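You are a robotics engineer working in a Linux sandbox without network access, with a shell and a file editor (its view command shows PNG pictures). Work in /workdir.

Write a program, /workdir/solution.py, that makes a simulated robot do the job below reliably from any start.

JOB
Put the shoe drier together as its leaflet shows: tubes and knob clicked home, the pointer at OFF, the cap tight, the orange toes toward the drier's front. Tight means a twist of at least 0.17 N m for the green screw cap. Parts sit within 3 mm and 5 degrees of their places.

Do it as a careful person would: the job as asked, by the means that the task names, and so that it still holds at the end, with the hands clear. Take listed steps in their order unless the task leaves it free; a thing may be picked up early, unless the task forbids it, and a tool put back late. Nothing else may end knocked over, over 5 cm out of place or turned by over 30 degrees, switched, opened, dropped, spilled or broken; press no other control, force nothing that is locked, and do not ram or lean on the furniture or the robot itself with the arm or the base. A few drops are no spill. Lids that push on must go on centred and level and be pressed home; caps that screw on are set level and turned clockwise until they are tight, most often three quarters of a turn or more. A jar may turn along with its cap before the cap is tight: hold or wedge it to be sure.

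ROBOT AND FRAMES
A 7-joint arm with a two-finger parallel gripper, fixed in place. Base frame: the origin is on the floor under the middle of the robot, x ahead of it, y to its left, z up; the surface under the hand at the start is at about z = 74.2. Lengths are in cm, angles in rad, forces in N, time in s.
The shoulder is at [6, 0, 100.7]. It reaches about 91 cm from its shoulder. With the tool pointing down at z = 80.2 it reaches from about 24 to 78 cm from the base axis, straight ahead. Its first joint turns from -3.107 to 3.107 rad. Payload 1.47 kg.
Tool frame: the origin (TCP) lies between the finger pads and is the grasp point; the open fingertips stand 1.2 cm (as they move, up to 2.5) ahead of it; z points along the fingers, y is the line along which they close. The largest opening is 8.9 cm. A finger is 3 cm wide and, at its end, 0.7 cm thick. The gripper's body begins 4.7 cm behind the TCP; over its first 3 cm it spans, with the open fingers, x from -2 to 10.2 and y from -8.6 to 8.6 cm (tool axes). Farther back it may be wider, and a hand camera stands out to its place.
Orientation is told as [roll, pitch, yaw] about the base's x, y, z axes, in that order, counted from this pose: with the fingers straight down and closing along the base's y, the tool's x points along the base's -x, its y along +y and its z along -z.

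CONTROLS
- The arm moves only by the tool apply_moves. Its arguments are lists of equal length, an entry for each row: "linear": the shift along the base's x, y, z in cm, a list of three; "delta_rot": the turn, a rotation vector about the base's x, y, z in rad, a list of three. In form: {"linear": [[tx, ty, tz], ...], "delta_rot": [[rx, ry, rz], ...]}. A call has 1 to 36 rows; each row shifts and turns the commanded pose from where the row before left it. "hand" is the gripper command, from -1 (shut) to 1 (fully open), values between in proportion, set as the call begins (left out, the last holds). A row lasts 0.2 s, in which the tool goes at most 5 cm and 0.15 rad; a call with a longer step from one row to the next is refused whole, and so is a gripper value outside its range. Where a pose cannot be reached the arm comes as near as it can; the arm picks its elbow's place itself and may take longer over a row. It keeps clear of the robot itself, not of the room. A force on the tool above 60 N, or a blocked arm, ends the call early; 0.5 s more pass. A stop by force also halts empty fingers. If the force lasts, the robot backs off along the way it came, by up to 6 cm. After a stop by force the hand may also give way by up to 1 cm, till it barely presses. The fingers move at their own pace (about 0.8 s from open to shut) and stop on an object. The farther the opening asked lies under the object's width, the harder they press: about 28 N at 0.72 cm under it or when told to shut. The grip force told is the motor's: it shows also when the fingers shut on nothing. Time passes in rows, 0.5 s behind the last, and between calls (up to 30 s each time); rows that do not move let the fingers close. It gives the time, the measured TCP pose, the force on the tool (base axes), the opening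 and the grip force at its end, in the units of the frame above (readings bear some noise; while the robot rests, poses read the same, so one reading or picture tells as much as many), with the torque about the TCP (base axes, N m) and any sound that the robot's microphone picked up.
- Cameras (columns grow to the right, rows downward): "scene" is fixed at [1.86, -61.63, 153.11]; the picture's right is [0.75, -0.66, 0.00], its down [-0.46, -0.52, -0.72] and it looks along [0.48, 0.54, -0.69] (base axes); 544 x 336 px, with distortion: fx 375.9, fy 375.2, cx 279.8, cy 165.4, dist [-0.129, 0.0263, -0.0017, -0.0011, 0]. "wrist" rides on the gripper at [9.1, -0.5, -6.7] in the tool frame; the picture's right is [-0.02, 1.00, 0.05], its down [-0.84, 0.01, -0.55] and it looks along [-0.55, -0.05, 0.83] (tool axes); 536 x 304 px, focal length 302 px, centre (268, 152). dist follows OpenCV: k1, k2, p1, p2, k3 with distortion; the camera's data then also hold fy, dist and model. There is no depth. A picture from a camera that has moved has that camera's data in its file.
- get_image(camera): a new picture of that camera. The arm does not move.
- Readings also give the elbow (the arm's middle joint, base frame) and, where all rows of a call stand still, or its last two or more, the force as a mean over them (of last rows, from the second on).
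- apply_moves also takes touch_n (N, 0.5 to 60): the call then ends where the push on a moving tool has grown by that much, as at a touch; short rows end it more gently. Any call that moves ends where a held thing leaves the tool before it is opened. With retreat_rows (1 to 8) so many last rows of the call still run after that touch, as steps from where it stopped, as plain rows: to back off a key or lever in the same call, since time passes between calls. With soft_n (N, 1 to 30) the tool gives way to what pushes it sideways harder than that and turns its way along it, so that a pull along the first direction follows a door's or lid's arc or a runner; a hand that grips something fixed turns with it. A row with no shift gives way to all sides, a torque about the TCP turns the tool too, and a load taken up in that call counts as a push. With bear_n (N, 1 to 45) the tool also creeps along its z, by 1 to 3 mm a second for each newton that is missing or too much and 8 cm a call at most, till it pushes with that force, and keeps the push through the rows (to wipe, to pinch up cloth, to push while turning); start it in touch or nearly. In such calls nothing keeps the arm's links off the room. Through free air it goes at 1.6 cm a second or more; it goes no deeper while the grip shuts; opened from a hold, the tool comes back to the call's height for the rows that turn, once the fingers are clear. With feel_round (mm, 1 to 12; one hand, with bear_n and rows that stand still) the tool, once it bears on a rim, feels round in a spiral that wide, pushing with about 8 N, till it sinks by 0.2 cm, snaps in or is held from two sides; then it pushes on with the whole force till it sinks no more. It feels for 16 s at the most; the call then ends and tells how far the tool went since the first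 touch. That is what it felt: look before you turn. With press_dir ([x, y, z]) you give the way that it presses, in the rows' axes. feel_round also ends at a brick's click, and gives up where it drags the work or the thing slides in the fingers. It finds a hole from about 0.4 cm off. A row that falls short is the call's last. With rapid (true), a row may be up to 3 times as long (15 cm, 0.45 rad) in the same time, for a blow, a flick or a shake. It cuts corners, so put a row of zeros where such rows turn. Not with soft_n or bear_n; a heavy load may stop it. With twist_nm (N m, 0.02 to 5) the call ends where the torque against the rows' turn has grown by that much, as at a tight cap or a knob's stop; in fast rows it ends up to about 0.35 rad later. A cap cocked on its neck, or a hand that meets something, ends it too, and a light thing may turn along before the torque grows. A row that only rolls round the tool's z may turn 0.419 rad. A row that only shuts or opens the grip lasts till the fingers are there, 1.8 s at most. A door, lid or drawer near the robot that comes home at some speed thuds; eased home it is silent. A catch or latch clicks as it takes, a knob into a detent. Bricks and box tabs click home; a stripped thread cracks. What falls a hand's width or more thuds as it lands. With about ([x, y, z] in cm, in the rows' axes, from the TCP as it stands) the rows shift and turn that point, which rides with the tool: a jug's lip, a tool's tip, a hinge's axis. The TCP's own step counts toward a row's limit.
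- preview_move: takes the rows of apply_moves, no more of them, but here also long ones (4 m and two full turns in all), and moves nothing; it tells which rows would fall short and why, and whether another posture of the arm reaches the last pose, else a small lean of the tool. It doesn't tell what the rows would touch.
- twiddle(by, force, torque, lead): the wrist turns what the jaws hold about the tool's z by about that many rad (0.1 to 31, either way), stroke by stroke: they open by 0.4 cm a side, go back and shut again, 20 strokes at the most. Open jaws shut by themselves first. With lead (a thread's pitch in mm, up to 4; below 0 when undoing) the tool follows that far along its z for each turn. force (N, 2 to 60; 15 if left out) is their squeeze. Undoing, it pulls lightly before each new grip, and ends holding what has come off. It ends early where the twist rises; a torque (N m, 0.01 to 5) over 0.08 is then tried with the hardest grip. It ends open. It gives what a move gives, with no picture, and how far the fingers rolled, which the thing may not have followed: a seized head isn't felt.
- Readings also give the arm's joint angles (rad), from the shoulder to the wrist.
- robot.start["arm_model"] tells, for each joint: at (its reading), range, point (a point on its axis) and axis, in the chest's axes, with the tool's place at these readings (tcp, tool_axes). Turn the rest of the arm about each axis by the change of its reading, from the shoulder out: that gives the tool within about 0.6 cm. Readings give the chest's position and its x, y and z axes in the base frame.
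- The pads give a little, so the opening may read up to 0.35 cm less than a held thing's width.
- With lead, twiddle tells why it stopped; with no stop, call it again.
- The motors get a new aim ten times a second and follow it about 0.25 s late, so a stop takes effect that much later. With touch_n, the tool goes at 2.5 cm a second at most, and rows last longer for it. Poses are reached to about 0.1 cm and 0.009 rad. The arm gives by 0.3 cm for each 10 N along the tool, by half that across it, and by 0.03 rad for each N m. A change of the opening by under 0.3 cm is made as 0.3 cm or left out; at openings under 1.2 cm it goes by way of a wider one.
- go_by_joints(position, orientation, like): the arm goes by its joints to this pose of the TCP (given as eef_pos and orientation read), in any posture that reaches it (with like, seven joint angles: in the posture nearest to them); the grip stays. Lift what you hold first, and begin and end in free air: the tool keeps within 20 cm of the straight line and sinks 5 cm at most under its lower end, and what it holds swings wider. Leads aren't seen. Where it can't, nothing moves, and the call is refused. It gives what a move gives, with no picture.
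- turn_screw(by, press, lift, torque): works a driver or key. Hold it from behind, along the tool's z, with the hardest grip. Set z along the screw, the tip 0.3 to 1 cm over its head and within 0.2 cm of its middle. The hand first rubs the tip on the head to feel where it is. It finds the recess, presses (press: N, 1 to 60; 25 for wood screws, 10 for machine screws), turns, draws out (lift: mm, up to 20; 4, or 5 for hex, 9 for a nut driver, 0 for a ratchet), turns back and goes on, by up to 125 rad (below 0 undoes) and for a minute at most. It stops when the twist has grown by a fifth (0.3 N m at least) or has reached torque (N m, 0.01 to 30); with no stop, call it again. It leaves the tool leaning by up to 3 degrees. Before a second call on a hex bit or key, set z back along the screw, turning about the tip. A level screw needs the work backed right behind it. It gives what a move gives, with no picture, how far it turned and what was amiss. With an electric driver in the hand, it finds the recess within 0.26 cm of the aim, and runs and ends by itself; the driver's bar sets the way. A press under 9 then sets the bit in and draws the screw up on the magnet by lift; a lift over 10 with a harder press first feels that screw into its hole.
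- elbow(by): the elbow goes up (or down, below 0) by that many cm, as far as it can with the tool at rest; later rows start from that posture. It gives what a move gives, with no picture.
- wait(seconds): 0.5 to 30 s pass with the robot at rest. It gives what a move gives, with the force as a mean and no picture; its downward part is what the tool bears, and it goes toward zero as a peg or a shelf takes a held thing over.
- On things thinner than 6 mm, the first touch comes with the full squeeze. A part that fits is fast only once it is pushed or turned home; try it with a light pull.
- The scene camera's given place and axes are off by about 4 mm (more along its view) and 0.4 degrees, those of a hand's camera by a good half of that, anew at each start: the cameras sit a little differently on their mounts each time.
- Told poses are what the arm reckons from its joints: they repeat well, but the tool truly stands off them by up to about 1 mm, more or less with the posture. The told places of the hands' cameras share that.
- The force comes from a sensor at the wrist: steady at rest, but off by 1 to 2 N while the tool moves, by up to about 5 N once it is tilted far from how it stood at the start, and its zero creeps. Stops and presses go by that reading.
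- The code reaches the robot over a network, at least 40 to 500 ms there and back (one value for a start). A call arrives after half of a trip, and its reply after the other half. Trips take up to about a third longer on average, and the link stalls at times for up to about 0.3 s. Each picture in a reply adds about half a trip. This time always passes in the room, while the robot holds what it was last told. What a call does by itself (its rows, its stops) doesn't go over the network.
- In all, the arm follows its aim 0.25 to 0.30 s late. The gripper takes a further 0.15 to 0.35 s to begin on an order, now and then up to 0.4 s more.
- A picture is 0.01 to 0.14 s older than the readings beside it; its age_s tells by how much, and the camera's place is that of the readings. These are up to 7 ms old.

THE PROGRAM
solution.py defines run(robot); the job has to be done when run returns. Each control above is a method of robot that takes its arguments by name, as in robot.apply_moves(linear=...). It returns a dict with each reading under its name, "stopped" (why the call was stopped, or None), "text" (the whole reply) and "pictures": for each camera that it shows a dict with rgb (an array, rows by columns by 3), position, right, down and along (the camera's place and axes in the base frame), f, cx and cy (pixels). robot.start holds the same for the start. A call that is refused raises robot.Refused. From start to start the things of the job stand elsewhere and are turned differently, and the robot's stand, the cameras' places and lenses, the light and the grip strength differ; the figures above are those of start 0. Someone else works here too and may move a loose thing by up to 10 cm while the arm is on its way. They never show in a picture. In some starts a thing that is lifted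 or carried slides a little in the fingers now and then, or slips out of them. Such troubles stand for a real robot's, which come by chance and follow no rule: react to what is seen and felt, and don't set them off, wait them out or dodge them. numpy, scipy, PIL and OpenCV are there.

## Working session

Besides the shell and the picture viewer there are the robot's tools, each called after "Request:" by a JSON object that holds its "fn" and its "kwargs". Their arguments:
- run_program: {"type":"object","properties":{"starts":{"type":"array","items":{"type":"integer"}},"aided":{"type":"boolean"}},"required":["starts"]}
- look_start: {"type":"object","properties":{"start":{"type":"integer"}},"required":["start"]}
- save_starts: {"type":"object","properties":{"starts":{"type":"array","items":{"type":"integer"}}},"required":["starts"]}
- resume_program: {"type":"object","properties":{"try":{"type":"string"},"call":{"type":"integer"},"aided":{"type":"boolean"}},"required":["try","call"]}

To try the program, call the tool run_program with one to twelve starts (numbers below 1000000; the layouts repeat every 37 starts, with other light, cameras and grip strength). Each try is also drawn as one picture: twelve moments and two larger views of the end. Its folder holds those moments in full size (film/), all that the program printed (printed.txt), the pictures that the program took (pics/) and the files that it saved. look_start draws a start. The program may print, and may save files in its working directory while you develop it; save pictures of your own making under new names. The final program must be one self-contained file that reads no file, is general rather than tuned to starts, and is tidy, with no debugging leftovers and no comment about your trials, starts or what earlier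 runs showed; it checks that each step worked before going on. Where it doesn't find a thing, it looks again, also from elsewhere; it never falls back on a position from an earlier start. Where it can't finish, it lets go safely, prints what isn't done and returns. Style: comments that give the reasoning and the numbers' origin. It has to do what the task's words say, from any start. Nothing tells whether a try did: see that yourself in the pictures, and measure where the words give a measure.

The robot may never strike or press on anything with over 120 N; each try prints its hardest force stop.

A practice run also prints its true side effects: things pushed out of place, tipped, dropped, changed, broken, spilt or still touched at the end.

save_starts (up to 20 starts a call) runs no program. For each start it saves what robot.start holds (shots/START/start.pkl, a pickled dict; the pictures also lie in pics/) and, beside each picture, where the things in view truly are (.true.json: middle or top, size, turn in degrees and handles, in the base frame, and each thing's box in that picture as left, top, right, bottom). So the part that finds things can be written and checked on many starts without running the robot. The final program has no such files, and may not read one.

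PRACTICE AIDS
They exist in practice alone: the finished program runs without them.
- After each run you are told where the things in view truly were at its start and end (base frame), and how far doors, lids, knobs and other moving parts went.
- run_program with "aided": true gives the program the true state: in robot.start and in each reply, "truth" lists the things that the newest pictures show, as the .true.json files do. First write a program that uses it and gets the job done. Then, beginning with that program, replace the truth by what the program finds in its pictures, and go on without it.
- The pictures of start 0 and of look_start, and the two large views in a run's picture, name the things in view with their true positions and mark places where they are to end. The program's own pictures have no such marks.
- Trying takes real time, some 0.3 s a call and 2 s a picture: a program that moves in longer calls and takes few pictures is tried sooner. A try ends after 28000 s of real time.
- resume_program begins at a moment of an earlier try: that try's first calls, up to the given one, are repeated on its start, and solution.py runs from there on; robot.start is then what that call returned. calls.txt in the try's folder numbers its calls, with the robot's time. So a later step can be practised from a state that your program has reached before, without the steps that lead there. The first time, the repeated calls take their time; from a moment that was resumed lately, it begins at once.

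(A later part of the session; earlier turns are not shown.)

```bash
cd /workdir && cat src/60_arm.py src/70_bench.py
```

```text
# ---------------------------------------------------------------------------------------------
# Driving the arm
# ---------------------------------------------------------------------------------------------

GIVE_ALONG, GIVE_ACROSS = 0.03, 0.015  # cm for each N on the tool


class Arm:
    """The robot's controls in terms of poses. `aim` is the commanded pose, `tool` the measured one."""

    def __init__(self, robot):
        self.robot, self.lens, self.sounds, self.zero = robot, Lens(), [], np.zeros(4)
        self.take(robot.start)
        self.aim = self.tool
        picture = robot.get_image(camera="wrist")["pictures"]["wrist"]
        self.eye = View(picture, self.lens, self.tool, self.opening)  # kept for the camera's geometry
        self.mount = self.tool.inverse() @ self.eye.told

    def take(self, reading):
        self.tool, self.joints = tool_pose(reading), np.array(reading["joint angles"])
        self.opening, self.stopped = reading["gripper_width"], reading.get("stopped")
        self.load = np.r_[reading.get("mean force", reading["wrist_force"]), reading["torque"][2]]
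        for heard in re.findall(r"^heard: (.*)", reading.get("text", ""), re.MULTILINE):
            self.sounds += re.findall(r"\w+", heard)
        if self.stopped and "left the tool" in self.stopped:
            self.aim = self.tool
            raise Trouble("the part slipped out of the fingers")

    def tare(self):
        """The sensor's zero creeps, so it is taken anew whenever the hand rests in free air."""
        self.zero = self.load

    @property
    def force(self):
        return (self.load - self.zero)[:3]

    @property
    def twist(self):
        """The torque against a clockwise turn about the vertical."""
        return (self.load - self.zero)[3]

    def look(self):
        picture = self.robot.get_image(camera="wrist")["pictures"]["wrist"]
        self.tool = camera_pose(picture) @ self.mount.inverse()  # the arm may have settled since the last reading
        return View(picture, self.lens, self.tool, self.opening)

    def would_see(self, tool, point):
        pixel = self.eye.project(self.eye.tool(tool.local(point)))
        return (pixel > 25).all() and (pixel < np.array(self.eye.grey.shape[::-1]) - 25).all()

    def move(self, goal, step=3.0, turn=0.14, pivot=None, still=0, **options):
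        """Goes straight to the goal, turning about `pivot`. Gives the reason if it was stopped."""
        start = self.aim
        pivot = start.t if pivot is None else pivot
        rotation = rot_vector(goal.R @ start.R.T)
        shift = goal.t - start.turned(rotation, pivot).t
        count = math.ceil(max(1, norm(shift) / step, norm(rotation) / turn))
        poses = [start.turned(rotation * part, pivot).shifted(shift * part) for part in np.linspace(0, 1, count + 1)]
        rest = [[0.0, 0.0, 0.0]] * still
        for first in range(0, count, 36 - still):
            leg = poses[first:first + 37 - still]
            self.take(self.robot.apply_moves(linear=np.diff([pose.t for pose in leg], axis=0).tolist() + rest,
                                             delta_rot=[(rotation / count).tolist()] * (len(leg) - 1) + rest,
                                             **options))
            self.aim = leg[-1]
            if self.stopped:
                # After a touch the robot's aim stays on the line of the move; otherwise it is the measured pose.
                part = (self.tool.t - start.t) @ unit(shift) / max(norm(shift), 1e-9)
                on_line = start.turned(rotation * part, pivot).shifted(shift * part)
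                self.aim = on_line if "on the row's line" in self.stopped else self.tool
                break
        return self.stopped

    def glide(self, goal, **options):
        """A straight move that is to meet nothing."""
        if self.move(goal, **options):
            raise Trouble(self.stopped)

    def touch(self, goal, force, step):
        """Goes toward the goal until something pushes back with this force, and tells whether it did."""
        stopped = self.move(goal, step=step, touch_n=force)
        if stopped and "as was asked" not in stopped:
            raise Trouble(stopped)
        return bool(stopped)

    def trimmed(self, goal):
        """The aim that brings the measured pose to the goal, if the arm stays off its aim as it is now."""
        return goal @ self.tool.inverse() @ self.aim

    def lean(self, force):
        """One small step toward pushing down with this force, giving way to whatever pushes sideways."""
        down = np.clip(GIVE_ALONG * (force - self.force[2]), -0.25, 0.25)
        self.glide(self.aim.shifted(np.r_[0.8 * GIVE_ACROSS * self.force[:2], -down]), still=2)

    def swing(self, goal, joints):
        """Goes by the joints, which keeps the elbow high; straight if the robot finds no such way."""
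        orientation = Rotation.from_matrix(goal.R @ TOOL_DOWN).as_euler("xyz")
        try:
            self.take(self.robot.go_by_joints(position=goal.t.tolist(), orientation=orientation.tolist(),
                                              like=joints.tolist()))
        except self.robot.Refused:
            for between in np.linspace(self.joints, joints, 2 + int(np.abs(joints - self.joints).max() / 0.6))[1:-1]:
                self.glide(forward(between)[0])
            self.glide(goal)
        self.aim = self.tool if self.stopped else goal
        if self.stopped:
            raise Trouble(self.stopped)

    def open(self, width):
        self.move(self.aim, still=1, hand=float(np.clip(2 * width / FULL_OPENING - 1, -1, 1)))

    def shut(self):
        self.open(0.0)


# ---------------------------------------------------------------------------------------------
# What is known about the table, and moving about over it
# ---------------------------------------------------------------------------------------------

Part = namedtuple("Part", "kind pose")
FINE, COARSE = Grid((-30, -100), (105, 100), 0.5), Grid((-30, -100), (105, 100), 1.0)
SURE, LIKELY, POSSIBLE = 0.73, 0.62, 0.45  # scores: true parts reach 0.65 to 0.95, look-alikes up to 0.65
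ROOMY = 2.0                # cm; more clearance than this is not asked for
CLUTTER_BERTH = 1.5        # cm; the skyline can be this much too slim
LINK_RADIUS = 6.0


class Bench:
    """The base, the parts and the things in the way."""

    def __init__(self, base, scale):
        self.base, self.scale = base, scale
        self.table = base.t[2] - BASE_HEIGHT * scale
        self.insert_top = self.table + INSERT_TOP * scale
        self.body = Solid(BASE_SECTIONS, scale)
        self.kinds = {name: Kind(name, scale) for name in SECTIONS}
        # What shows of a part on an insert: knob and cap lie on its top, the others stand in pockets.
        self.packed = {name: Kind(name, scale, 0 if name in ("knob", "cap") else INSERT_TOP - POCKET_FLOOR)
                       for name in SECTIONS}
        # What shows of a part that is sunk into the base.
        self.seated = {step.name: Kind(step.name, scale, step.mouth - step.stop if step.stop < 0 else 0)
                       for step in STEPS}
        self.loose = []   # Parts
        self.fitted = {}  # step: the height of its part, from the moment it is set in
        self.inserts = self.mat = np.zeros(FINE.x.shape, np.uint8)
        self.leaflet, self.clutter = None, np.zeros((0, 3))

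    def seat(self, step, height):
        """The pose, in the base's frame, of the step's part with its foot at this height."""
        return Pose(np.eye(3), self.scale * np.r_[step.place, height])

    def fitted_part(self, step):
        return Part(self.kinds[step.name], self.base @ self.seat(step, self.fitted[step]))

    def parts(self, but=None):
        """All the parts but a loose one or a step's."""
        return ([part for part in self.loose if part is not but]
                + [self.fitted_part(step) for step in self.fitted if step is not but])

    def floor(self, point):
        """The height of what lies under a point."""
        if (np.abs(self.base.local(point)[:2]) < np.array(BASE_HALF) * self.scale).all():
            return self.base.t[2]
        return self.insert_top if FINE.value(self.inserts, point) else self.table

    def floor_under(self, part):
        """The height of the table, insert or base that a part is on, going by its own height."""
        low = part.pose(part.kind.vertices)[:, 2].min()
        return self.table if low < self.table + 0.5 else self.insert_top if low < self.table + 4 else self.base.t[2]

    def fit_base(self, guess, views, covers=(), reaches=(6, 4, 2, 1.5)):
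        """The Fit of the base with all that is on it. The cedar block is no help: the cap comes over it."""
        fitted = [(self.seated[step.name], self.seat(step, height)) for step, height in self.fitted.items()]
        hiding = [*self.loose, *covers, *((kind, guess @ at) for kind, at in fitted if kind.name == "cedar")]
        matcher = base_matcher(self.scale, [part for part in fitted if part[0].name != "cedar"], hiding)
        return fit_pose(guess, views, matcher, reaches, (0.5, 0.5, 0, 0, 0, 0.05))

    def refit_base(self, views, covers=()):
        """Brings the base's pose up to date, and tells whether it was found near the old one."""
        for reaches in ((6, 4, 2, 1.5), (24, 16, 12, 8, 6, 4, 2, 1.5)):
            fit = self.fit_base(self.base, views, covers, reaches)
            note("base", fit.support, fit.count, (fit.pose.t - self.base.t)[:2], fit.pose.yaw - self.base.yaw)
            if fit.support > CONFIRMED and fit.count > 50:
                self.base = fit.pose
                return True
        return False

    def refit_loose(self, part, view):
        """A loose part's pose from a close look, or None if it is no longer there."""
        kind, known = part
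        upright = known.tilt < 0.3
        shown = Kind(kind.name, self.scale, max(0.0, self.floor_under(part) - known.t[2]) / self.scale * upright)
        freedom = (0.3, 0.3, 0, 0, 0, 0 if kind.round and upright else 0.05)
        score, _, pose = settle(shown, known, [view], freedom, self.parts(but=part), (8, 5, 3, 2, 1.5))
        note("refit", kind.name, score, pose.t - known.t)
        return with_pointer(kind, pose, [view]) if score > 0.5 and norm(pose.t - known.t) < 0.7 else None

    def sight(self, name, spot, views, fallen):
        """The best Sighting of this kind of part near a spot, on any of the floors about it."""
        kind, found = self.kinds[name], []
        for floor in {self.floor(spot + (x, y, 0)) for x, y in itertools.product((-3.5, 0, 3.5), repeat=2)}:
            covers = self.parts() + ([(self.body, self.base)] if floor < self.base.t[2] else [])
            shown = self.packed[name] if floor == self.insert_top else kind
            found.append(examine(shown, spot, views, floor, False, covers))
            if fallen:
                score, _, pose = examine(kind, spot, views, floor, True, covers)
                found.append(Sighting(score - 0.03, kind, pose))  # a freer fit always scores a little higher
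        score, _, pose = max(found, key=lambda s: s.score)
        if score <= 0 or self.occupied(kind, pose):
            return Sighting(0.0, kind, None)
        if name == "cedar" and pose.tilt > 2.5:  # its two ends are alike
            pose = pose.turned(math.pi * pose.R[:, 0], pose(kind.height / 2 * UP))
        return Sighting(score, kind, with_pointer(kind, pose, views))

    def occupied(self, kind, pose):
        """Whether the base or a known part is in this place already."""
        return any(overlap(kind, pose, *other) for other in [*self.parts(), (self.body, self.base)])

    def looks_seated(self, step, views):
        """Whether the views show the step's part where it is taken to be.

        From above, an empty seat has much the same outline as its part, so a nozzle is told by its colour.
        """
        shown, pose = self.seated[step.name], self.fitted_part(step).pose
        views = best_views(views, pose(shown.middle)) or views
        if "nozzle" in step.name:
            note("in seat", colour_match(shown, pose, views)[0])
            return colour_match(shown, pose, views)[0] > 0.45
        fit = fit_pose(pose, views, part_matcher(shown, self.parts(but=step)), (4, 2, 1.5), (0.05, 0.05, 0.2, 0, 0, 0))
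        note("in seat", fit.support, fit.pose.t - pose.t)
        return fit.support > 0.5

    def search(self, name, count, views, upset, grid=FINE):
        """Adds up to `count` parts of a kind to the loose ones, and gives their scores.

        Fallen ones are allowed for if the kind is `upset`, or too few are plainly upright.
        """
        found, best = [], []
        for fallen in [True] if upset else [False, True]:
            heights = self.table + self.scale * np.array([1.0, 2.8, 5.6, 7.2] if fallen else [2.8, 5.6])
            for spot in colour_spots(views, COLOUR[name], grid, heights, 32):
                if sum(s.score > SURE for s in best) == count and fallen:
                    break
                if self.leaflet and box_distance(self.leaflet.local([spot]), LEAFLET.box)[0] < -0.5:
                    continue  # the leaflet pictures every part
                found, best = found + [self.sight(name, spot, views, fallen)], []
                for sighting in sorted(found, key=lambda s: -s.score):
                    if (sighting.score > POSSIBLE and len(best) < count
                            and not any(overlap(*sighting[1:], *other[1:]) for other in best)):
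                        best.append(sighting)
        for score, kind, pose in best:
            self.loose.append(Part(kind, pose))
            if score < SURE or pose.tilt > 0.01:
                self.unsure.append(self.loose[-1])
        return [s.score for s in best]

    def remove(self, part):
        self.loose, self.unsure = ([other for other in parts if other is not part] for parts in (self.loose, self.unsure))

    def find_parts(self, views, steps, upset):
        """Finds the parts for these steps, and tells whether all are likely to have been found."""
        self.inserts = cardboard_plan(views, FINE, self.insert_top)
        self.leaflet = find_leaflet(views, COARSE, self.table)
        self.loose, self.unsure, names, scores = [], [], [step.name for step in steps], []
        # The tallest first: a piece of a large part can pass for a small one.
        for name in sorted(set(names), key=lambda name: -self.kinds[name].height):
            scores += self.search(name, names.count(name), views, name in upset)
        note("scores", np.array(scores))
        return sum(score > LIKELY for score in scores) == len(steps)

    def map_clutter(self, views):
        known = self.parts() + [(self.body, self.base)] + ([(LEAFLET, self.leaflet)] if self.leaflet else [])
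        tops = skyline(views, COARSE, self.table, known)
        tops[np.hypot(COARSE.x - SHOULDER[0], COARSE.y) > 102] = 0  # beyond the hand's farthest corner
        heights = np.arange(1, TALLEST, 2.0)
        solid = heights[:, None, None] <= tops
        shell = solid & ~ndimage.binary_erosion(solid, border_value=1) & (np.indices(solid.shape).sum(0) % 2 == 0)
        level, row, column = np.nonzero(shell)
        self.clutter = np.c_[COARSE.x[row, column], COARSE.y[row, column], self.table + heights[level]]
        self.mat = np.uint8(colour_plan(views, "mat", FINE, self.table)[0] > 0.5)

    def obstacles(self, but=None):
        top = self.scale * np.array([(x, y, 0) for x in range(-11, 12) for y in range(-6, 7)])
        cells = self.inserts[::3, ::3] > 0
        inserts = np.c_[FINE.x[::3, ::3][cells], FINE.y[::3, ::3][cells], np.full(cells.sum(), self.insert_top)]
        known = [self.base(np.r_[top, self.body.skin[::2]]), inserts]
        known += [self.leaflet(LEAFLET.skin[::5] - (0, 0.5, 0))] if self.leaflet else []  # it tips easily
        return Obstacles(np.concatenate(known + [pose(kind.skin) for kind, pose in self.parts(but)]), self.clutter)

    def free_spots(self, near, but=None):
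        """A few (cost, place) on the mat with room all round them, well within reach."""
        cells = cv2.erode(self.mat, disc(2.5 / FINE.cell))[::3, ::3] > 0
        spots = np.c_[FINE.x[::3, ::3][cells], FINE.y[::3, ::3][cells], np.full(cells.sum(), self.table)]
        room = cKDTree(self.obstacles(but).points[:, :2]).query(spots[:, :2])[0]
        stretch = np.maximum(0, np.abs(norm(spots[:, :2] - SHOULDER[:2]) - 47) - 12)
        costs = 0.5 * np.maximum(0, 9 - room) + 0.3 * stretch + 0.02 * norm(spots - near)
        chosen = []
        for i in np.argsort(costs):
            if len(chosen) < 6 and room[i] > 3.5 and all(norm(spots[i] - spot) > 7 for _, spot in chosen):
                chosen.append((costs[i], spots[i]))
        return chosen


def overlap(kind, pose, other, other_pose):
    core = pose(kind.middle + 0.5 * (kind.skin - kind.middle))
    return (box_distance(other_pose.local(core), other.box) < 0).mean() > 0.15


class Obstacles:
    """Points on everything that the arm must not touch."""

    def __init__(self, known, clutter):
        self.points = np.r_[known, clutter]
        self.berth = np.r_[np.zeros(len(known)), np.full(len(clutter), CLUTTER_BERTH)]

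    def clearance(self, joints, opening, held=None):
        """The least gap (ROOMY at most) to the hand, the forearm and a Part held in the tool's frame."""
        tool, elbow, wrist = forward(joints)
        gaps = [ROOMY]
        bodies = [(tool, np.r_[finger_boxes(opening), BODY_BOXES])]
        for pose, boxes in bodies + ([(tool @ held.pose, held.kind.box)] if held else []):
            local, pad = pose.local(self.points), ROOMY + CLUTTER_BERTH
            near = ((local > boxes[:, 0].min(0) - pad) & (local < boxes[:, 1].max(0) + pad)).all(1)
            gaps.append((box_distance(local[near], boxes) - self.berth[near]).min(initial=ROOMY))
        high = self.points[:, 2] > min(elbow[2], wrist[2]) - LINK_RADIUS - ROOMY - CLUTTER_BERTH
        to_forearm = segment_distance(self.points[high], elbow, wrist) - LINK_RADIUS - self.berth[high]
        return min(*gaps, to_forearm.min(initial=ROOMY))

    def corridor(self, poses, opening):
        """For a straight run through these poses: a cost, and the joints at the first; None if it is barred."""
        options = []
        for swing in SWINGS:
            postures = list(itertools.takewhile(lambda q: q is not None, (posture(pose, swing) for pose in poses)))
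            if len(postures) == len(poses) and np.ptp(postures, axis=0).max() < 1:
                gap = min(self.clearance(joints, opening) for joints in postures)
                if gap > 0.1:
                    options.append((2 * abs(swing) + 2 * max(0.0, 1.2 - gap), postures[0]))
                break
        return options[0] if options else None

    def route(self, start, goal, opening, held):
        """The lowest clear way between two (pose, joints): straight on, or up, across and down."""
        ends = [(pose.t, self.clearance(joints, opening, held)) for pose, joints in (start, goal)]
        level = max(start[0].t[2], goal[0].t[2])
        best = (-math.inf, None)
        for z in [0.0, *np.arange(level, 128, 4)]:
            hoisted = [within_reach(pose.raised(z - pose.t[2])) for pose, _ in (start, goal) if pose.t[2] < z - 1]
            if None in hoisted:
                continue
            stops, spare = [start, *hoisted, goal], 0.0
            for (_, a), (_, b) in zip(stops, stops[1:]):
                # Roughly every 2 cm of the hand's way: lever arms of the joints, in cm.
                count = 3 + int(np.abs(b - a) @ [60, 50, 50, 40, 25, 25, 12] / 2.5)
                for joints in np.linspace(a, b, count)[1:]:
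                    if spare > best[0]:
                        place = forward(joints)[0].t
                        wanted = min(ROOMY, *(gap + 0.2 * norm((place - end)[:2]) for end, gap in ends)) - 0.2
                        spare = min(spare, self.clearance(joints, opening, held) - wanted)
            if spare > best[0]:
                best = (spare, stops[1:])
            if spare >= 0:
                break
        if best[0] < -ROOMY - 0.5:
            raise Trouble("there is no clear way for the hand")
        return best[1]
```

```bash
cd /workdir && cat src/80_grasps.py src/85_survey.py src/90_job.py dev.py
```

```text
# ---------------------------------------------------------------------------------------------
# Choosing grasps
# ---------------------------------------------------------------------------------------------

# Ways to hold each part, the best first: the axis along which the fingers close, the y and z of the
# point that lies between the pads, and how far the fingertips reach past that point.
GRIPS = {
    "cedar": [("any", 0, 3.1, 0.6), ("any", 0, 2.2, 1.0)],
    "filter": [("x", 0, 5.4, 0.8), ("y", 0, 5.4, 0.8), ("y", 0, 3.2, 1.2)],
    "knob": [("any", 0, 1.05, 0.6)],
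    "cap": [("any", 0, 1.8, 0.8)],
    "short tube": [("y", 0, 5.8, 1.4), ("x", 0, 5.8, 1.4)],
    "long tube": [("y", 0, 10.8, 1.4), ("x", 0, 10.8, 1.4)],
    "blue nozzle": [("y", 0, 5.2, 1.6), ("x", 0, 5.2, 1.6)],
    "orange nozzle": [("x", -1.0, 5.8, 1.6), ("y", 0, 1.3, 0.8)],
}
# Under this height on the part the fingers would meet the base, the neck or the tube when it is home.
LOWEST_FINGER = {"cedar": 2.45, "filter": 4.3, "knob": 0.4, "cap": 0.6, "short tube": 2.9, "long tube": 2.9,
                 "blue nozzle": 0.3, "orange nozzle": 0.3}
HOVER = 1.2  # cm between a part and its seat, at least, when the hand arrives: the part may have slid
PLAY = 2.2   # cm by which the fingers open wider than a part to take it
RELEASE = 1.0  # and to let it go; more could brush a neighbour

# `hold` is the tool's pose in the part's frame; `back` is the way along the fingers that frees them of
# the part, and `lift` the way up that frees the part of a pocket.
Grasp = namedtuple("Grasp", "cost hold lean width opening back lift")
Plan = namedtuple("Plan", "cost part grasp pick_joints goal")


def fingertips(hold, width):
    return hold(box_corners(finger_boxes(width)[[0, 4]]))


def grasps(part, scale, floor):
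    """The ways to take a part as it lies on its floor, the simplest first."""
    kind, pose = part
    fallen, lift = pose.tilt > 0.3, max(3.0, floor + 1.5 - pose.t[2])
    found = []
    for rank, (axis, y, z, past) in enumerate(GRIPS[kind.name]):
        level = math.atan2(pose.R[2, 1], pose.R[2, 0]) if abs(pose.R[2, 2]) < 0.9 else 0.0
        yaws = {"y": [0, math.pi], "x": [math.pi / 2, -math.pi / 2], "any": level + np.radians(range(0, 360, 30))}
        pads = [(0, past * scale), (0.8, 0.6), (-0.8, 0.6), (1.2, 0.3), (-1.2, 0.3)]
        for yaw, lean in itertools.product(yaws[axis], np.radians(np.arange(-180, 180, 7.5))):
            axes = rot_z(yaw) @ rot_y(lean) @ TOOL_DOWN
            slant = math.acos(min(1.0, -(pose.R @ axes)[2, 2]))
            if slant > 1.1 or abs((pose.R @ axes)[2, 1]) > 0.35:
                continue
            for order, (aside, depth) in enumerate(pads):
                tips = Pose(axes, scale * np.array([0, y, z]) + axes @ [aside, 0, depth])
                skin = tips.local(kind.skin)
                between = skin[(np.abs(skin[:, 0]) < 1.5) & (skin[:, 2] < 0.05)]
                if len(between) < 4:
                    continue
                width = 2 * np.abs(between[between[:, 2] > -3.8, 1]).max(initial=0.5)
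                opening = min(FULL_OPENING, 2 * np.abs(between[:, 1]).max() + PLAY)
                hold = tips.backed(tip_ahead(width))
                low = (pose @ hold)(box_corners(np.r_[finger_boxes(width), finger_boxes(opening), BODY_BOXES]))[:, 2]
                if low.min() > floor + 0.12 and box_distance(hold.local(kind.skin), BODY_BOXES).min() > 0.3:
                    cost = 2 * rank + 1.5 * ((order + 1) // 2) + (slant if fallen else 4 * slant)
                    found.append(Grasp(cost, hold, lean, width, opening, 1.2 - between[:, 2].min(), lift))
    return found


def choose(options, obstacles, part, goals, joints):
    """The cheapest Plan whose grasp is free at the part and at one of the goals, or None.

    goals(grasp) gives (cost, pose of the part, height from which it comes down).
    """
    best = None
    for grasp in options:
        if best and grasp.cost > best.cost:
            break
        targets = goals(grasp)
        tool = part.pose @ grasp.hold
        pick = targets and obstacles.corridor([tool.backed(grasp.back + 1), tool, tool.raised(grasp.lift)], grasp.opening)
        for extra, goal, drop in targets if pick else ():
            cost = grasp.cost + pick[0] + extra + 0.1 * abs(pick[1][6] - joints[6])
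            tool = goal @ grasp.hold
            if best and cost > best.cost:
                continue
            place = obstacles.corridor([tool.raised(drop), tool, tool.backed(grasp.back)], grasp.width + RELEASE)
            if place:
                cost += place[0] + 0.1 * abs(pick[1][6] - place[1][6])
                if best is None or cost < best.cost:
                    best = Plan(cost, part, grasp, pick[1], goal)
    return best


def fitting_goals(arm, bench, step):
    """For choose(): the ways round in which a grasp can bring the step's part to its seat."""
    kind, seat = bench.kinds[step.name], bench.base @ bench.seat(step, step.stop)
    drop = (step.rim - step.stop) * bench.scale + HOVER
    turns = np.radians(range(0, 360, 30 if kind.round else 180) if kind.two_way else [0])
    rims = bench.base(BASE_RIMS[0][::8] * bench.scale)

    def goals(grasp):
        if (abs(grasp.lean) > (0.01 if kind.round else 0.8)
                or fingertips(grasp.hold, grasp.width)[:, 2].min() < LOWEST_FINGER[kind.name] * bench.scale):
            return []
        found = []
        for goal in (seat.turned(turn * UP, seat.t) for turn in turns):
            tool = goal.raised(drop) @ grasp.hold
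            if arm.would_see(tool, goal.raised(drop).t):  # lining up needs the part's foot and the base in view
                seen = np.mean([arm.would_see(tool, point) for point in rims])
                found.append((3 * max(0.0, 0.7 - seen), goal, drop))
        return found

    return goals


def standing_goals(bench, near, but=None):
    """For choose(): free places on the mat at which a grasp can stand a part upright."""
    places = [(cost, Pose(rot_z(yaw), spot), 2.0) for cost, spot in bench.free_spots(near, but)
              for yaw in np.radians(range(0, 360, 45))]

    def goals(grasp):
        hand = box_corners(np.r_[finger_boxes(grasp.width), finger_boxes(grasp.opening), BODY_BOXES])
        return places if abs(grasp.lean) < 1.1 and grasp.hold(hand)[:, 2].min() > 0.12 else []

    return goals


def pressing_pose(top, obstacles, tool):
    """A pose with the shut fingertips on this point, as upright and as near the tool's yaw as can be, and its joints."""
    options = []
    for lean, turn in itertools.product((0.0, 0.15, 0.3), np.radians(range(-180, 180, 30))):
        axes = rot(-lean * rot_z(azimuth(top))[:, 1]) @ rot_z(hand_yaw(tool) + turn) @ TOOL_DOWN
        pose = Pose(axes, top).backed(tip_ahead(0))
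        way = obstacles.corridor([pose.raised(HOVER), pose], 0.0)
        if way:
            options.append((way[0] + 10 * lean + 0.3 * abs(turn), pose, way[1]))
    if not options:
        raise Trouble("there is no room to press it home")
    return min(options, key=lambda option: option[0])[1:]


# ---------------------------------------------------------------------------------------------
# Looking round with the hand camera
# ---------------------------------------------------------------------------------------------

SURVEY_HEIGHT = 122.0  # of the camera; the fingertips then pass 6 cm over the tallest thing
SAFE_HEIGHT = 109.0    # of the TCP: clear of everything on the table
BASE_TOP = 80.0        # about; the true height is fitted
# Rings of the survey: the camera's distance from the shoulder, its outward pitch, and azimuths (degrees).
RINGS = [(72, 0.0, (-50, -30, -10, 10, 30, 50)), (56, 0.0, (56, 28, 0, -28, -56)), (43, -0.15, (-52, -18, 18, 52))]
WIDER_RINGS = [(64, 0.1, (-80, -60, -40, -20, 0, 20, 40, 60, 80)), (48, -0.1, (75, 45, 15, -15, -45, -75))]
WIDEST = 1.8  # rad to either side; farther round, the hand would be behind the robot
YAWS = np.radians(np.arange(0, 360, 6))


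def rise(arm):
    """Straight up to the safe height, and inward only as far as the arm's length demands."""
    while arm.aim.t[2] < SAFE_HEIGHT - 1:
        stop = within_reach(arm.aim.raised(min(12.0, SAFE_HEIGHT - arm.aim.t[2])))
        if stop is None:
            arm.glide(arm.aim.raised(4))
        else:
            arm.swing(*stop)


def views_from(arm, poses):
    """Pictures from these high poses, or from as near to them as the arm gets."""
    rise(arm)
    views = []
    for stop in filter(None, map(within_reach, poses)):
        arm.swing(*stop)
        views.append(arm.look())
    return views


def survey(arm, heading, rings):
    """Overlapping pictures from above, over a sector round the heading."""
    pitch = math.atan2(-arm.mount.R[0, 2], arm.mount.R[2, 2])
    side = 1 if azimuth(arm.tool.t) < heading else -1
    poses = []
    for distance, outward, angles in rings:
        for angle in np.clip(heading + side * np.radians(angles), -WIDEST, WIDEST):
            axes = rot_z(angle + math.pi) @ rot_y(pitch + outward) @ TOOL_DOWN
            poses.append(Pose(axes, polar(distance, angle, SURVEY_HEIGHT) - axes @ arm.mount.t))
    return views_from(arm, poses)


def round_about(point, z):
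    """Four upright tool poses at this height, from which the slanting camera sees a point from all sides."""
    turned = [rot_z(azimuth(point) + math.pi + turn) @ TOOL_DOWN for turn in (-2.3, -0.8, 0.8, 2.3)]
    return [Pose(axes, np.r_[point[:2], z] + 0.2 * (z - point[2]) * axes[:, 0]) for axes in turned]


def search_base(views, near, z, scales):
    """The base's rough pose and scale, and the view that shows it best; the views nearest to a point come first."""
    spotted = []
    for view in sorted(views, key=lambda v: norm(v.camera.t - near)):
        middle = view.on_level(view.centre[None], z)[0]
        spotted.append((*spot_base(view, Grid(middle - 36, middle + 36, 0.4), z, scales, YAWS), view))
        if spotted[-1][0] > 0.45 and len(spotted) > 1:
            break
    return max(spotted, key=lambda s: s[0])[1:]


def find_base(arm):
    """Finds the base, and on it the kit's scale and the hand camera's errors. Gives a Bench and the views taken."""
    scene = View(arm.robot.get_image(camera="scene")["pictures"]["scene"], Lens())
    guess = spot_base(scene, Grid((15, -75), (85, 75), 0.5), BASE_TOP, [1.0], YAWS)[1].t
    views, freedom = [], (2, 2, 2, 0, 0, 0.1)
    for heading, rings in ((azimuth(guess), RINGS), (0.0, WIDER_RINGS)):
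        views += survey(arm, heading, rings)
        pose, scale, view = search_base(views, guess, BASE_TOP, (0.94, 1.0, 1.06))
        fit = fit_pose(pose, [view], base_matcher(scale), (8, 5, 3), freedom)
        views += views_from(arm, round_about(fit.pose.t, SAFE_HEIGHT))
        showing = [v for v in views if v.shows(v.project(fit.pose(BASE_RIMS[0] * scale))).mean() > 0.6] or [view]
        for reaches in ((12, 10, 8, 6, 4, 3), (6, 4, 3, 2), (2, 1.5, 1.5)):
            fit = fit_pose(fit.pose, showing, base_matcher(scale), reaches, freedom, calibrate=True)
            scale *= fit.growth
        if fit.support > 0.8:
            balance(views, fit.pose, scale)
            return Bench(fit.pose, scale), views
        arm.lens.error[:] = 0
        for view in views:
            view.correct()
    raise Trouble("the drier's base is not to be seen")


# ---------------------------------------------------------------------------------------------
# The job
# ---------------------------------------------------------------------------------------------

PATIENCE = 6  # so many troubles with one step, and the job is given up


class Job:
    def __init__(self, robot):
        self.arm = Arm(robot)
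        self.bench = self.hand = None
        self.todo = list(STEPS)
        self.upset = set()  # kinds of which one may have fallen
        self.failed = []    # tool poses of this step's grasps that came to nothing

    def take_stock(self, views):
        """Finds the loose parts and the clutter; looks from more places if a part is missing."""
        bench, steps = self.bench, [step for step in self.todo if step not in self.bench.fitted]
        bench.find_parts(views, steps, self.upset)
        if len(bench.loose) < len(steps):
            views = views + survey(self.arm, azimuth(bench.base.t), WIDER_RINGS)
            bench.find_parts(views, steps, self.upset)
        bench.map_clutter(views)
        note("stock", [(k.name, p.t.round(1).tolist(), round(p.tilt, 1)) for k, p in bench.loose])

    def find_drier(self, views):
        """Finds the base again, wherever it may have been moved."""
        bench = self.bench
        if bench.refit_base(best_views(views, bench.base.t) or views):
            return
        known, bench.base = bench.base, search_base(views, bench.base.t, bench.base.t[2], [bench.scale])[0]
        if not bench.refit_base(best_views(views, bench.base.t) or views):
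            bench.base = known
            raise Trouble("the drier's base is not to be seen")

    def check_nozzles(self):
        """Looks at the drier from all sides. Only the nozzles are not held fast, so only they can have come off."""
        bench = self.bench
        views = views_from(self.arm, round_about(bench.base.t, SAFE_HEIGHT + 6))
        self.find_drier(views)
        for step in [step for step in bench.fitted if "nozzle" in step.name]:
            if not bench.looks_seated(step, views):
                self.forget(step)
        return views

    def forget(self, step):
        """The step's part is not in its seat after all."""
        del self.bench.fitted[step]
        self.todo = [other for other in STEPS if other in self.todo or other is step]
        self.upset.add(step.name)

    def recover(self, turn):
        """After a trouble nothing is taken for granted: everything is looked for anew, `turn` rad farther round."""
        arm, bench = self.arm, self.bench
        self.free_hand()
        views = survey(arm, azimuth(bench.base.t) + turn, RINGS)
        self.find_drier(views)
        views += self.check_nozzles()
        for step in self.todo[:1]:  # its part may sit in the seat, if only by having dropped into it
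            bench.fitted[step] = step.stop
            if not (bench.looks_seated(step, views[-4:])
                    and ("nozzle" in step.name or self.hand.feels_seated(step, step.stop))):
                self.forget(step)
        self.take_stock(views)

    def plan(self, part, goals):
        bench = self.bench

        def penalty(grasp):
            tool = part.pose @ grasp.hold
            return 1.5 * sum(norm(tool.t - bad.t) < 1 and norm(rot_vector(tool.R @ bad.R.T)) < 0.3 for bad in self.failed)

        options = [grasp._replace(cost=grasp.cost + penalty(grasp))
                   for grasp in grasps(part, bench.scale, bench.floor(part.pose(part.kind.middle)))]
        return choose(sorted(options, key=lambda g: g.cost), bench.obstacles(but=part), part, goals, self.arm.joints)

    def fetch(self, step, insist):
        """Takes a part for the step so that it can be fitted, and gives its pose in the seat.

        One that has fallen over, stands far out or is hemmed in is first stood up on a free place.
        """
        bench, hand = self.bench, self.hand
        for _ in range(3):
            parts = sorted((part for part in bench.loose if part.kind.name == step.name), key=lambda p: p.pose.tilt)
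            if not parts:
                raise Trouble("it is not to be seen")
            goals = fitting_goals(self.arm, bench, step)
            plans = [self.plan(part, goals) for part in parts if part.pose.tilt < 0.3]
            direct = any(plans)
            for part in () if direct else parts:
                part = hand.inspect(part) if part.pose.tilt > 0.3 else part
                plans = [self.plan(part, standing_goals(bench, part.pose.t, but=part))]
                if any(plans):
                    break
            if not any(plans):
                raise Trouble("there is no way to take it")
            plan = min(filter(None, plans), key=lambda p: p.cost)
            note("PLAN", step.name, direct, plan.cost, plan.grasp.cost, np.degrees(plan.grasp.lean))
            self.failed.append(plan.part.pose @ plan.grasp.hold)
            hand.pick(plan, insist)
            if direct:
                return plan.goal
            hand.stand(plan.goal)
        raise Trouble("there is no grasp that reaches its seat")

    def install(self, step, insist):
        bench, hand = self.bench, self.hand
        if step not in bench.fitted:
            goal = self.fetch(step, insist)
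            self.arm.sounds.clear()
            hand.insert(step, goal)
            bench.fitted[step] = step.stop
            hand.let_go()
            if not bench.looks_seated(step, [hand.look_at_base()]):
                raise Trouble("it is not seen in its seat")
        if step.name == "knob":
            hand.point_knob(step)
        if step.name in SNAPPING:
            hand.press(step)
        if step.name == "cap":
            hand.screw(step)
        bench.fitted[step] = step.home

    def free_hand(self):
        """Leaves the hand empty and open, high over the table."""
        arm, hand = self.arm, self.hand
        if hand.held:
            arm.shut()
            if arm.opening > 0.5:
                hand.set_aside()
        if hand.grasp:
            hand.let_go()
        rise(arm)
        arm.open(FULL_OPENING)

    def work(self):
        self.bench, views = find_base(self.arm)
        self.hand = Hand(self.arm, self.bench)
        self.take_stock(views)
        troubles = 0
        for _ in range(4 * PATIENCE):
            try:
                if troubles:
                    self.recover(0.12 * (troubles % 3 - 1))
                while self.todo:
                    self.install(self.todo[0], insist=troubles > 1)
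                    self.todo.pop(0)
                    troubles, self.failed = 0, []
                self.free_hand()
                self.check_nozzles()
                if not self.todo:
                    return
                raise Trouble("it has come off again")
            except Trouble as trouble:
                print(f"{self.todo[0].name if self.todo else 'last look'}: {trouble}")
                note("TROUBLE", trouble)
                troubles += 1
                self.upset.update(step.name for step in self.todo[:1])
                if troubles == PATIENCE:
                    break
        self.free_hand()


def note(*words):
    pass


def run(robot):
    job = Job(robot)
    try:
        job.work()
    except Trouble as trouble:
        print(trouble)
    print("Not done: " + ", ".join(step.name for step in job.todo) if job.todo else "The shoe drier is put together.")


# ======== dev hooks ========
import pickle as _pk, traceback as _tb, time as _tm
np.set_printoptions(precision=3, suppress=True, linewidth=220)
_LOG = []; _TXT = []; _ST = {}
_SKIP = ('time','eef_pos','orientation','wrist_force','torque','gripper_width','grasp_force','joint angles','elbow','chest position','chest axes',"joints allow a turn about the tool's z of",'mean force','stopped','stops so far')
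def note(*w):
    _TXT.append('# ' + ' '.join('%.3f' % x if isinstance(x, (float, np.floating)) else str(x) for x in w))
class _Spy:
    def __init__(s, r): s._r = r; s.start = r.start; s.Refused = r.Refused; s.last = r.start; s.n = 0
    def __getattr__(s, name):
        def call(**kw):
            try: r = getattr(s._r, name)(**kw)
            except s._r.Refused as e:
                _TXT.append('# REFUSED %s %s %s' % (name, e, kw if name != 'apply_moves' else '')); raise
            s.n += 1
            if name == 'get_image':
                j = _ST.get('job'); b = j and j.bench
                p = dict(r['pictures'][kw['camera']]); p['rgb'] = cv2.imencode('.png', p['rgb'])[1]
                _LOG.append(dict(n=s.n, pic=p, reading={k: v for k, v in s.last.items() if k not in ('pictures', 'truth')}, truth=r.get('truth'),
                                 held=j and j.hand and j.hand.held and (j.hand.held.kind.name, j.hand.held.pose.R, j.hand.held.pose.t), base=b and (b.base.R, b.base.t, b.scale),
                                 parts=b and [(k.name, q.R, q.t) for k, q in b.parts()], lens=j and (j.arm.lens.error.copy(), j.arm.lens.gain.copy())))
                _TXT.append('  %d look[%d]' % (s.n, len(_LOG) - 1))
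            elif 'eef_pos' in r:
                s.last = r
                ex = [l for l in r['text'].split('\n') if l.split(':')[0] not in _SKIP and not l.startswith('stopped')]
                _TXT.append('  %d %s %s t=%s p=%s o=%s F=%s mF=%s T=%s w=%s j7=%s ez=%s %s %s' % (s.n, name[:5], {k: v for k, v in kw.items() if np.ndim(v) == 0}, r['time'], r['eef_pos'], r['orientation'], r['wrist_force'], r.get('mean force'), r['torque'], r['gripper_width'], r['joint angles'][6], r['elbow'][2], (r['stopped'] or '')[:110], ex or ''))
            return r
        return call
_run = run; _init = Job.__init__
def _i(self, robot):
    _init(self, robot); _ST['job'] = self
Job.__init__ = _i
def run(robot):
    t0 = _tm.process_time()
    try: _run(_Spy(robot))
    except Exception: print(_tb.format_exc()[-700:]); _TXT.append(_tb.format_exc())
    note('cpu', _tm.process_time() - t0)
    open('trace.txt', 'w').write('\n'.join(_TXT) + '\n'); _pk.dump(_LOG, open('log.pkl', 'wb'))
```

```bash
cd /workdir && cat src/88_hand.py
```

```text
# ---------------------------------------------------------------------------------------------
# Handling one part
# ---------------------------------------------------------------------------------------------

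# The seats' chamfers take a part from about 0.15 cm off, and the arm lands up to 0.1 cm off its aim. Further
# tries go mostly along the hand's x, which the camera sees worst and the fingers do not fix.
TRIES = [[(0, 0), (0, 0), (0.17, 0), (-0.17, 0)],
         [(0, 0), (0, 0.15), (0, -0.15), (0.34, 0), (-0.34, 0)],
         [(0, 0), (0.2, 0.15), (-0.2, -0.15), (-0.2, 0.15), (0.2, -0.15)]]
HARDEST_PRESS = 50.0  # N; push fits take up to about 42, and the arm stops itself at 60
TIGHT = 0.3           # N m; the job asks for 0.17, and the reading is off by a few hundredths
THREAD_LEAD = 0.048   # cm for each rad


class Hand:
    """Fetches parts and fits them."""

    def __init__(self, arm, bench):
        self.arm, self.bench = arm, bench
        self.held = None   # a Part, in the tool's frame
        self.grasp = None  # the Grasp, as long as the fingers are round a part

    def in_hand(self):
        return Part(self.held.kind, self.arm.tool @ self.held.pose)

    def travel(self, goal, joints=None):
        arm = self.arm
        joints = any_posture(goal) if joints is None else joints
        if joints is None:
            raise Trouble("the place is out of reach")
        for stop in self.bench.obstacles().route((arm.aim, arm.joints), (goal, joints), arm.opening, self.held):
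            arm.swing(*stop)

    def look_at_base(self):
        """A picture by which the base's pose is brought up to date: it is light, and shifts as it is worked on."""
        view = self.arm.look()
        if not self.bench.refit_base([view], [self.in_hand()] if self.held else []):
            raise Trouble("the base is no longer where it was seen")
        return view

    # ----- Taking and leaving -----

    def inspect(self, part):
        """A fallen part, seen from close by: from afar its two ends look much alike."""
        arm, bench, middle = self.arm, self.bench, part.pose(part.kind.middle)
        obstacles, views = bench.obstacles(), []
        for poses in zip(*(round_about(middle, middle[2] + height) for height in (12, 18, 24))):
            stops = [(pose, joints) for pose, joints in filter(None, map(within_reach, poses))
                     if arm.would_see(pose, middle) and obstacles.clearance(joints, arm.opening) >= ROOMY]
            if stops:
                self.travel(*stops[0])
                views.append(arm.look())
        bench.loose = [other for other in bench.loose if other is not part]
        score, kind, pose = bench.sight(part.kind.name, middle, views, fallen=True)
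        note("inspect", score, len(views), pose and pose.t, pose and pose.R[:, 2], part.pose.t, part.pose.R[:, 2])
        bench.loose.append(Part(kind, pose) if score > LIKELY else part)
        return bench.loose[-1]

    def pick(self, plan, insist):
        """With `insist`, a place just confirmed from above is trusted even if the close look is unclear."""
        arm, bench, kind, grasp = self.arm, self.bench, plan.part.kind, plan.grasp
        self.travel((plan.part.pose @ grasp.hold).backed(grasp.back + 1), plan.pick_joints)
        arm.open(grasp.opening)
        pose = bench.refit_loose(plan.part, arm.look())
        if pose is None and not insist:
            raise Trouble("it is no longer where it was seen")
        tool = (pose or plan.part.pose) @ grasp.hold
        arm.glide(arm.trimmed(tool.backed(grasp.back)))
        self.grasp = grasp
        if arm.touch(arm.aim.backed(-grasp.back), 6, step=0.4):
            raise Trouble("the fingers met something on their way to it")
        self.grip()
        # The pads centre the part and square it up; only along them does the hand's small error remain.
        self.held = Part(kind, grasp.hold.inverse().shifted(arm.tool.local(tool.t) * [1, 0, 1]))
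        bench.loose = [part for part in bench.loose if part is not plan.part]
        arm.glide(arm.aim.raised(grasp.lift), step=1.0)

    def grip(self):
        self.arm.shut()
        note("grip", self.arm.opening - self.grasp.width)
        if abs(self.arm.opening - self.grasp.width) > 0.8:  # on a nozzle's curved flanks the pads may bear elsewhere
            raise Trouble("the fingers did not close on it as planned")

    def let_go(self):
        """Opens the fingers a little and draws them off what they are round."""
        arm, grasp = self.arm, self.grasp
        self.held = self.grasp = None
        if arm.opening < grasp.opening - 0.3:
            arm.open(max(arm.opening, grasp.width) + RELEASE)
        arm.glide(arm.aim.backed(grasp.back), step=1.0)

    def stand(self, goal):
        """Stands the held part on the mat."""
        arm, kind = self.arm, self.held.kind
        self.travel(goal.raised(2) @ self.held.pose.inverse())
        if not arm.touch(arm.aim.raised(-3), 3, step=0.2):
            raise Trouble("the mat was not felt under it")
        self.bench.loose.append(Part(kind, goal))
        self.let_go()

    def set_aside(self):
        """Draws the held part out of wherever it is, and stands it on a free place."""
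        arm, bench, hold = self.arm, self.bench, self.held.pose.inverse()
        arm.move(arm.aim.raised(5), step=1.0)
        obstacles, options = bench.obstacles(), []
        for cost, goal, drop in standing_goals(bench, arm.tool.t)(self.grasp):
            tool = goal @ hold
            way = obstacles.corridor([tool.raised(drop), tool, tool.backed(self.grasp.back)], arm.opening + RELEASE)
            if way:
                options.append((cost + way[0], goal))
        if not options:
            raise Trouble("there is no free place to put it")
        self.stand(min(options, key=lambda option: option[0])[1])

    # ----- Setting a part into its seat. `mouth` is its pose there, in the base's frame. -----

    def over(self, mouth, height, offset=(0.0, 0.0)):
        """The tool's pose that holds the part this high over the mouth, shifted along the hand's x and y."""
        tool = (self.bench.base @ mouth).raised(height) @ self.held.pose.inverse()
        return tool.shifted(offset[0] * np.cross(UP, tool.R[:, 1]) + offset[1] * tool.R[:, 1])

    def depth(self, mouth):
        return (self.bench.base @ mouth).t[2] - self.in_hand().pose.t[2]

    def gauge(self, ledge, aside):
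        """Measures how the part sits in the fingers, since it may have slid or swivelled on the way.

        The slanting camera cannot tell a slide along the fingers from a shift across them, so the part is
        first lowered onto its seat's rim, which gives its height. It is set `aside` toward one finger,
        where the touch cannot swivel it.
        """
        arm, kind = self.arm, self.held.kind
        if arm.touch(arm.trimmed(self.over(ledge, 0.6, aside)), 3, step=0.15):
            arm.glide(arm.aim.raised(0.5))
        view = self.look_at_base()
        arm.glide(arm.trimmed(self.over(ledge, -self.depth(ledge), aside)))
        if not arm.touch(arm.aim.raised(-1.8), 2.5, step=0.1):
            raise Trouble("the rim of its seat was not felt")
        note("touch", -self.depth(ledge))
        felt = view.tool @ arm.tool.inverse() @ self.in_hand().pose.raised(self.depth(ledge))
        arm.glide(arm.aim.raised(0.7))
        # A wide search finds a swivelled part but may be misled by shadows; the better fit counts.
        fits = [fit_pose(felt, [view], part_matcher(kind, count=400), reaches,
                         (0.1, 0.06, 0.01, 0.003, swivel * (0.3 if kind.round else 1), 0.003), view.tool.backed(-1))
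                for reaches, swivel in (((2, 2, 1.5), 0.02), ((14, 10, 7, 5, 3, 2, 1.5), 0.08))]
        fit = max(fits, key=lambda f: f.support)
        note("held", np.array([f.support for f in fits]), (fit.pose.t - felt.t)[:3] @ view.tool.R[:, :2], rot_vector(fit.pose.R @ felt.R.T) @ view.tool.R[:, 1])
        pose = with_pointer(kind, fit.pose if fit.support > 0.6 else felt, [view])
        self.held = Part(kind, view.tool.inverse() @ pose)

    def sink(self, mouth, depth):
        """Lowers the part for as long as it gets on under a light push, and tells whether that is this deep."""
        arm, reached = self.arm, 0.0
        while True:
            arm.touch(arm.aim.raised(self.depth(mouth) - depth - 0.5), 5, step=0.15)
            note("sink", self.depth(mouth) - depth, ((self.in_hand().pose.t - (self.bench.base @ mouth).t) * [1, 1, 0]) @ arm.tool.R[:, :2])
            if self.depth(mouth) > max(depth - 0.2, 0.6 * depth):
                return True
            if self.depth(mouth) < reached + 0.07:
                return False
            reached = self.depth(mouth)
            arm.lean(10)  # it has caught on the chamfer or rubs in the hole: let that guide it
            arm.lean(10)

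    def insert(self, step, goal):
        arm, bench = self.arm, self.bench
        mouth, ledge = (Pose(bench.base.R.T @ goal.R, bench.seat(step, z).t) for z in (step.mouth, step.rim))
        aside = (0.0, 1.0 if step.name == "cap" else 0.6)  # the cap has 0.45 cm of play round the cedar block
        high = self.over(ledge, 3.0, aside)
        self.travel(high if any_posture(high) is not None else self.over(ledge, HOVER, aside))
        for offsets in TRIES:
            self.look_at_base()
            self.gauge(ledge, aside)
            arm.glide(arm.trimmed(self.over(ledge, 0.5)), still=2)
            arm.tare()
            self.look_at_base()
            for again, offset in enumerate(offsets):
                start = arm.trimmed(self.over(mouth, 0.35, offset))  # trimmed by where the last try landed
                if again:
                    arm.glide(arm.aim.raised(max(0.4, start.t[2] + 0.2 - arm.aim.t[2])), step=0.5)
                if not arm.touch(start, 4, step=0.2) and self.sink(mouth, (step.mouth - step.stop) * bench.scale):
                    return
            arm.glide(arm.aim.raised(self.depth(ledge) + HOVER), step=0.5)
            arm.glide(arm.trimmed(self.over(ledge, HOVER, aside)))
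        raise Trouble("it does not go into its seat")

    # ----- Making it fast -----

    def snapped(self):
        """A catch snaps as it takes, and pops if it comes off again."""
        return [sound for sound in self.arm.sounds if sound in ("snap", "pop")][-1:] == ["snap"]

    def touch_top(self, step):
        """Sets the shut fingers on the step's part, and tells how far it stands proud of its home; None if
        there is no part to be felt."""
        arm, bench = self.arm, self.bench
        top = bench.base(bench.seat(step, step.home).t) + bench.kinds[step.name].height * UP
        tool, joints = pressing_pose(top, bench.obstacles(but=step), arm.aim)
        self.travel(tool.raised(HOVER), joints)
        arm.shut()
        arm.tare()
        felt = arm.touch(arm.trimmed(tool.raised(-0.6)), 3, step=0.15)
        note("top", arm.tool.t[2] - tool.t[2])
        return arm.tool.t[2] - tool.t[2] if felt else None

    def feels_seated(self, step, height):
        """Whether the step's part is there, and no higher than this."""
        proud = self.touch_top(step)
        self.arm.glide(self.arm.aim.raised(3))
        return proud is not None and -0.3 < proud < (height - step.home) * self.bench.scale + 0.27

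    def press(self, step):
        """Pushes on the part's top, harder and harder, until it snaps in."""
        arm = self.arm
        if self.touch_top(step) is None:
            raise Trouble("it is not felt in its seat")
        clear = arm.aim.raised(3)
        for _ in range(24):
            if self.snapped() or arm.force[2] > HARDEST_PRESS - 2:
                break
            arm.lean(HARDEST_PRESS)
        note("pressed", arm.force.round(), arm.sounds)
        arm.glide(clear, step=0.5)
        if not self.snapped():
            raise Trouble("it did not click home")

    def straddle(self, step, tips):
        """Brings the upright, open fingers round the step's round part, their tips this high over its foot."""
        arm, (kind, pose) = self.arm, self.bench.fitted_part(step)
        width = 2 * kind.sections[0, 1]
        tool = Pose(rot_z(hand_yaw(arm.aim)) @ TOOL_DOWN, pose.t).raised(tips + tip_ahead(width))
        self.grasp = Grasp(0, None, 0, width, width + RELEASE, kind.height - tips + 1.5, 0)
        arm.open(width + RELEASE)
        arm.glide(arm.trimmed(tool.raised(arm.tool.t[2] - tool.t[2])))
        if arm.touch(arm.trimmed(tool), 6, step=0.4):
            raise Trouble("the fingers met something on their way to it")

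    def room_to_turn(self, step, sign):
        """How far the upright hand can turn about the step's part, clockwise (sign -1) or the other way."""
        arm, obstacles = self.arm, self.bench.obstacles(but=step)

        def free(turn):
            joints = arm.joints - sign * turn * np.eye(7)[6]  # the last joint turns against the hand's yaw
            inward = abs(joints[6]) < max(1.7, abs(arm.joints[6]))
            return inward and obstacles.clearance(joints, self.grasp.opening) > 0.1

        return max(itertools.takewhile(free, np.arange(0.1, 4.7, 0.1)), default=0.0)

    def point_knob(self, step):
        """Checks the pointer while the knob still sits loose on its shaft, and turns it to OFF."""
        arm, bench = self.arm, self.bench
        for tolerance in np.radians([1.5, 1.5, 2.5, 3.5]):
            view = self.look_at_base()
            off = pointer_turn(*bench.fitted_part(step), [view])
            note("pointer", off and np.degrees(off))
            if off is None:
                raise Trouble("its pointer is not to be seen")
            if abs(off) < tolerance:
                return
            self.straddle(step, 0.5)
            self.grip()
            arm.glide(arm.aim.turned(-off * UP, arm.aim.t), turn=0.05)
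            self.let_go()
        raise Trouble("its pointer does not stay at OFF")

    def screw(self, step):
        """Screws the cap down stroke by stroke, and tightens it."""
        arm = self.arm
        self.straddle(step, 0.75)
        clockwise = self.room_to_turn(step, -1)
        stroke = min(clockwise + self.room_to_turn(step, 1), 3.0)
        if stroke < 0.5:
            raise Trouble("there is no room to turn it")
        start = arm.aim.turned(max(0.0, stroke - clockwise) * UP, arm.aim.t)
        for _ in range(math.ceil(20 / stroke)):  # the thread is less than two turns long
            arm.glide(start, still=2)
            arm.tare()
            self.grip()
            arm.lean(7)
            end = arm.aim.turned(-stroke * UP, arm.aim.t).raised(-THREAD_LEAD * stroke)
            if arm.move(end, turn=0.1, twist_nm=0.1) and self.tighten():
                break
            arm.open(self.grasp.opening)
        else:
            raise Trouble("it does not get tight")
        self.let_go()
        if not self.feels_seated(step, step.home):
            raise Trouble("it is tight but not down")

    def tighten(self):
        """Turns on in small steps, as a stopped stroke springs back. Pushing down keeps the base from turning along."""
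        arm, twists = self.arm, []
        for _ in range(3):
            arm.lean(14)
        while len(twists) < 24 and max(twists, default=0) < TIGHT:
            arm.glide(arm.aim.turned(-0.025 * UP, arm.tool.t), still=2)
            twists.append(arm.twist)
        note("twists", np.array(twists))
        return twists[-1] >= TIGHT or np.mean(twists[-4:]) > 0.21  # pads that slip short of TIGHT have done enough
```

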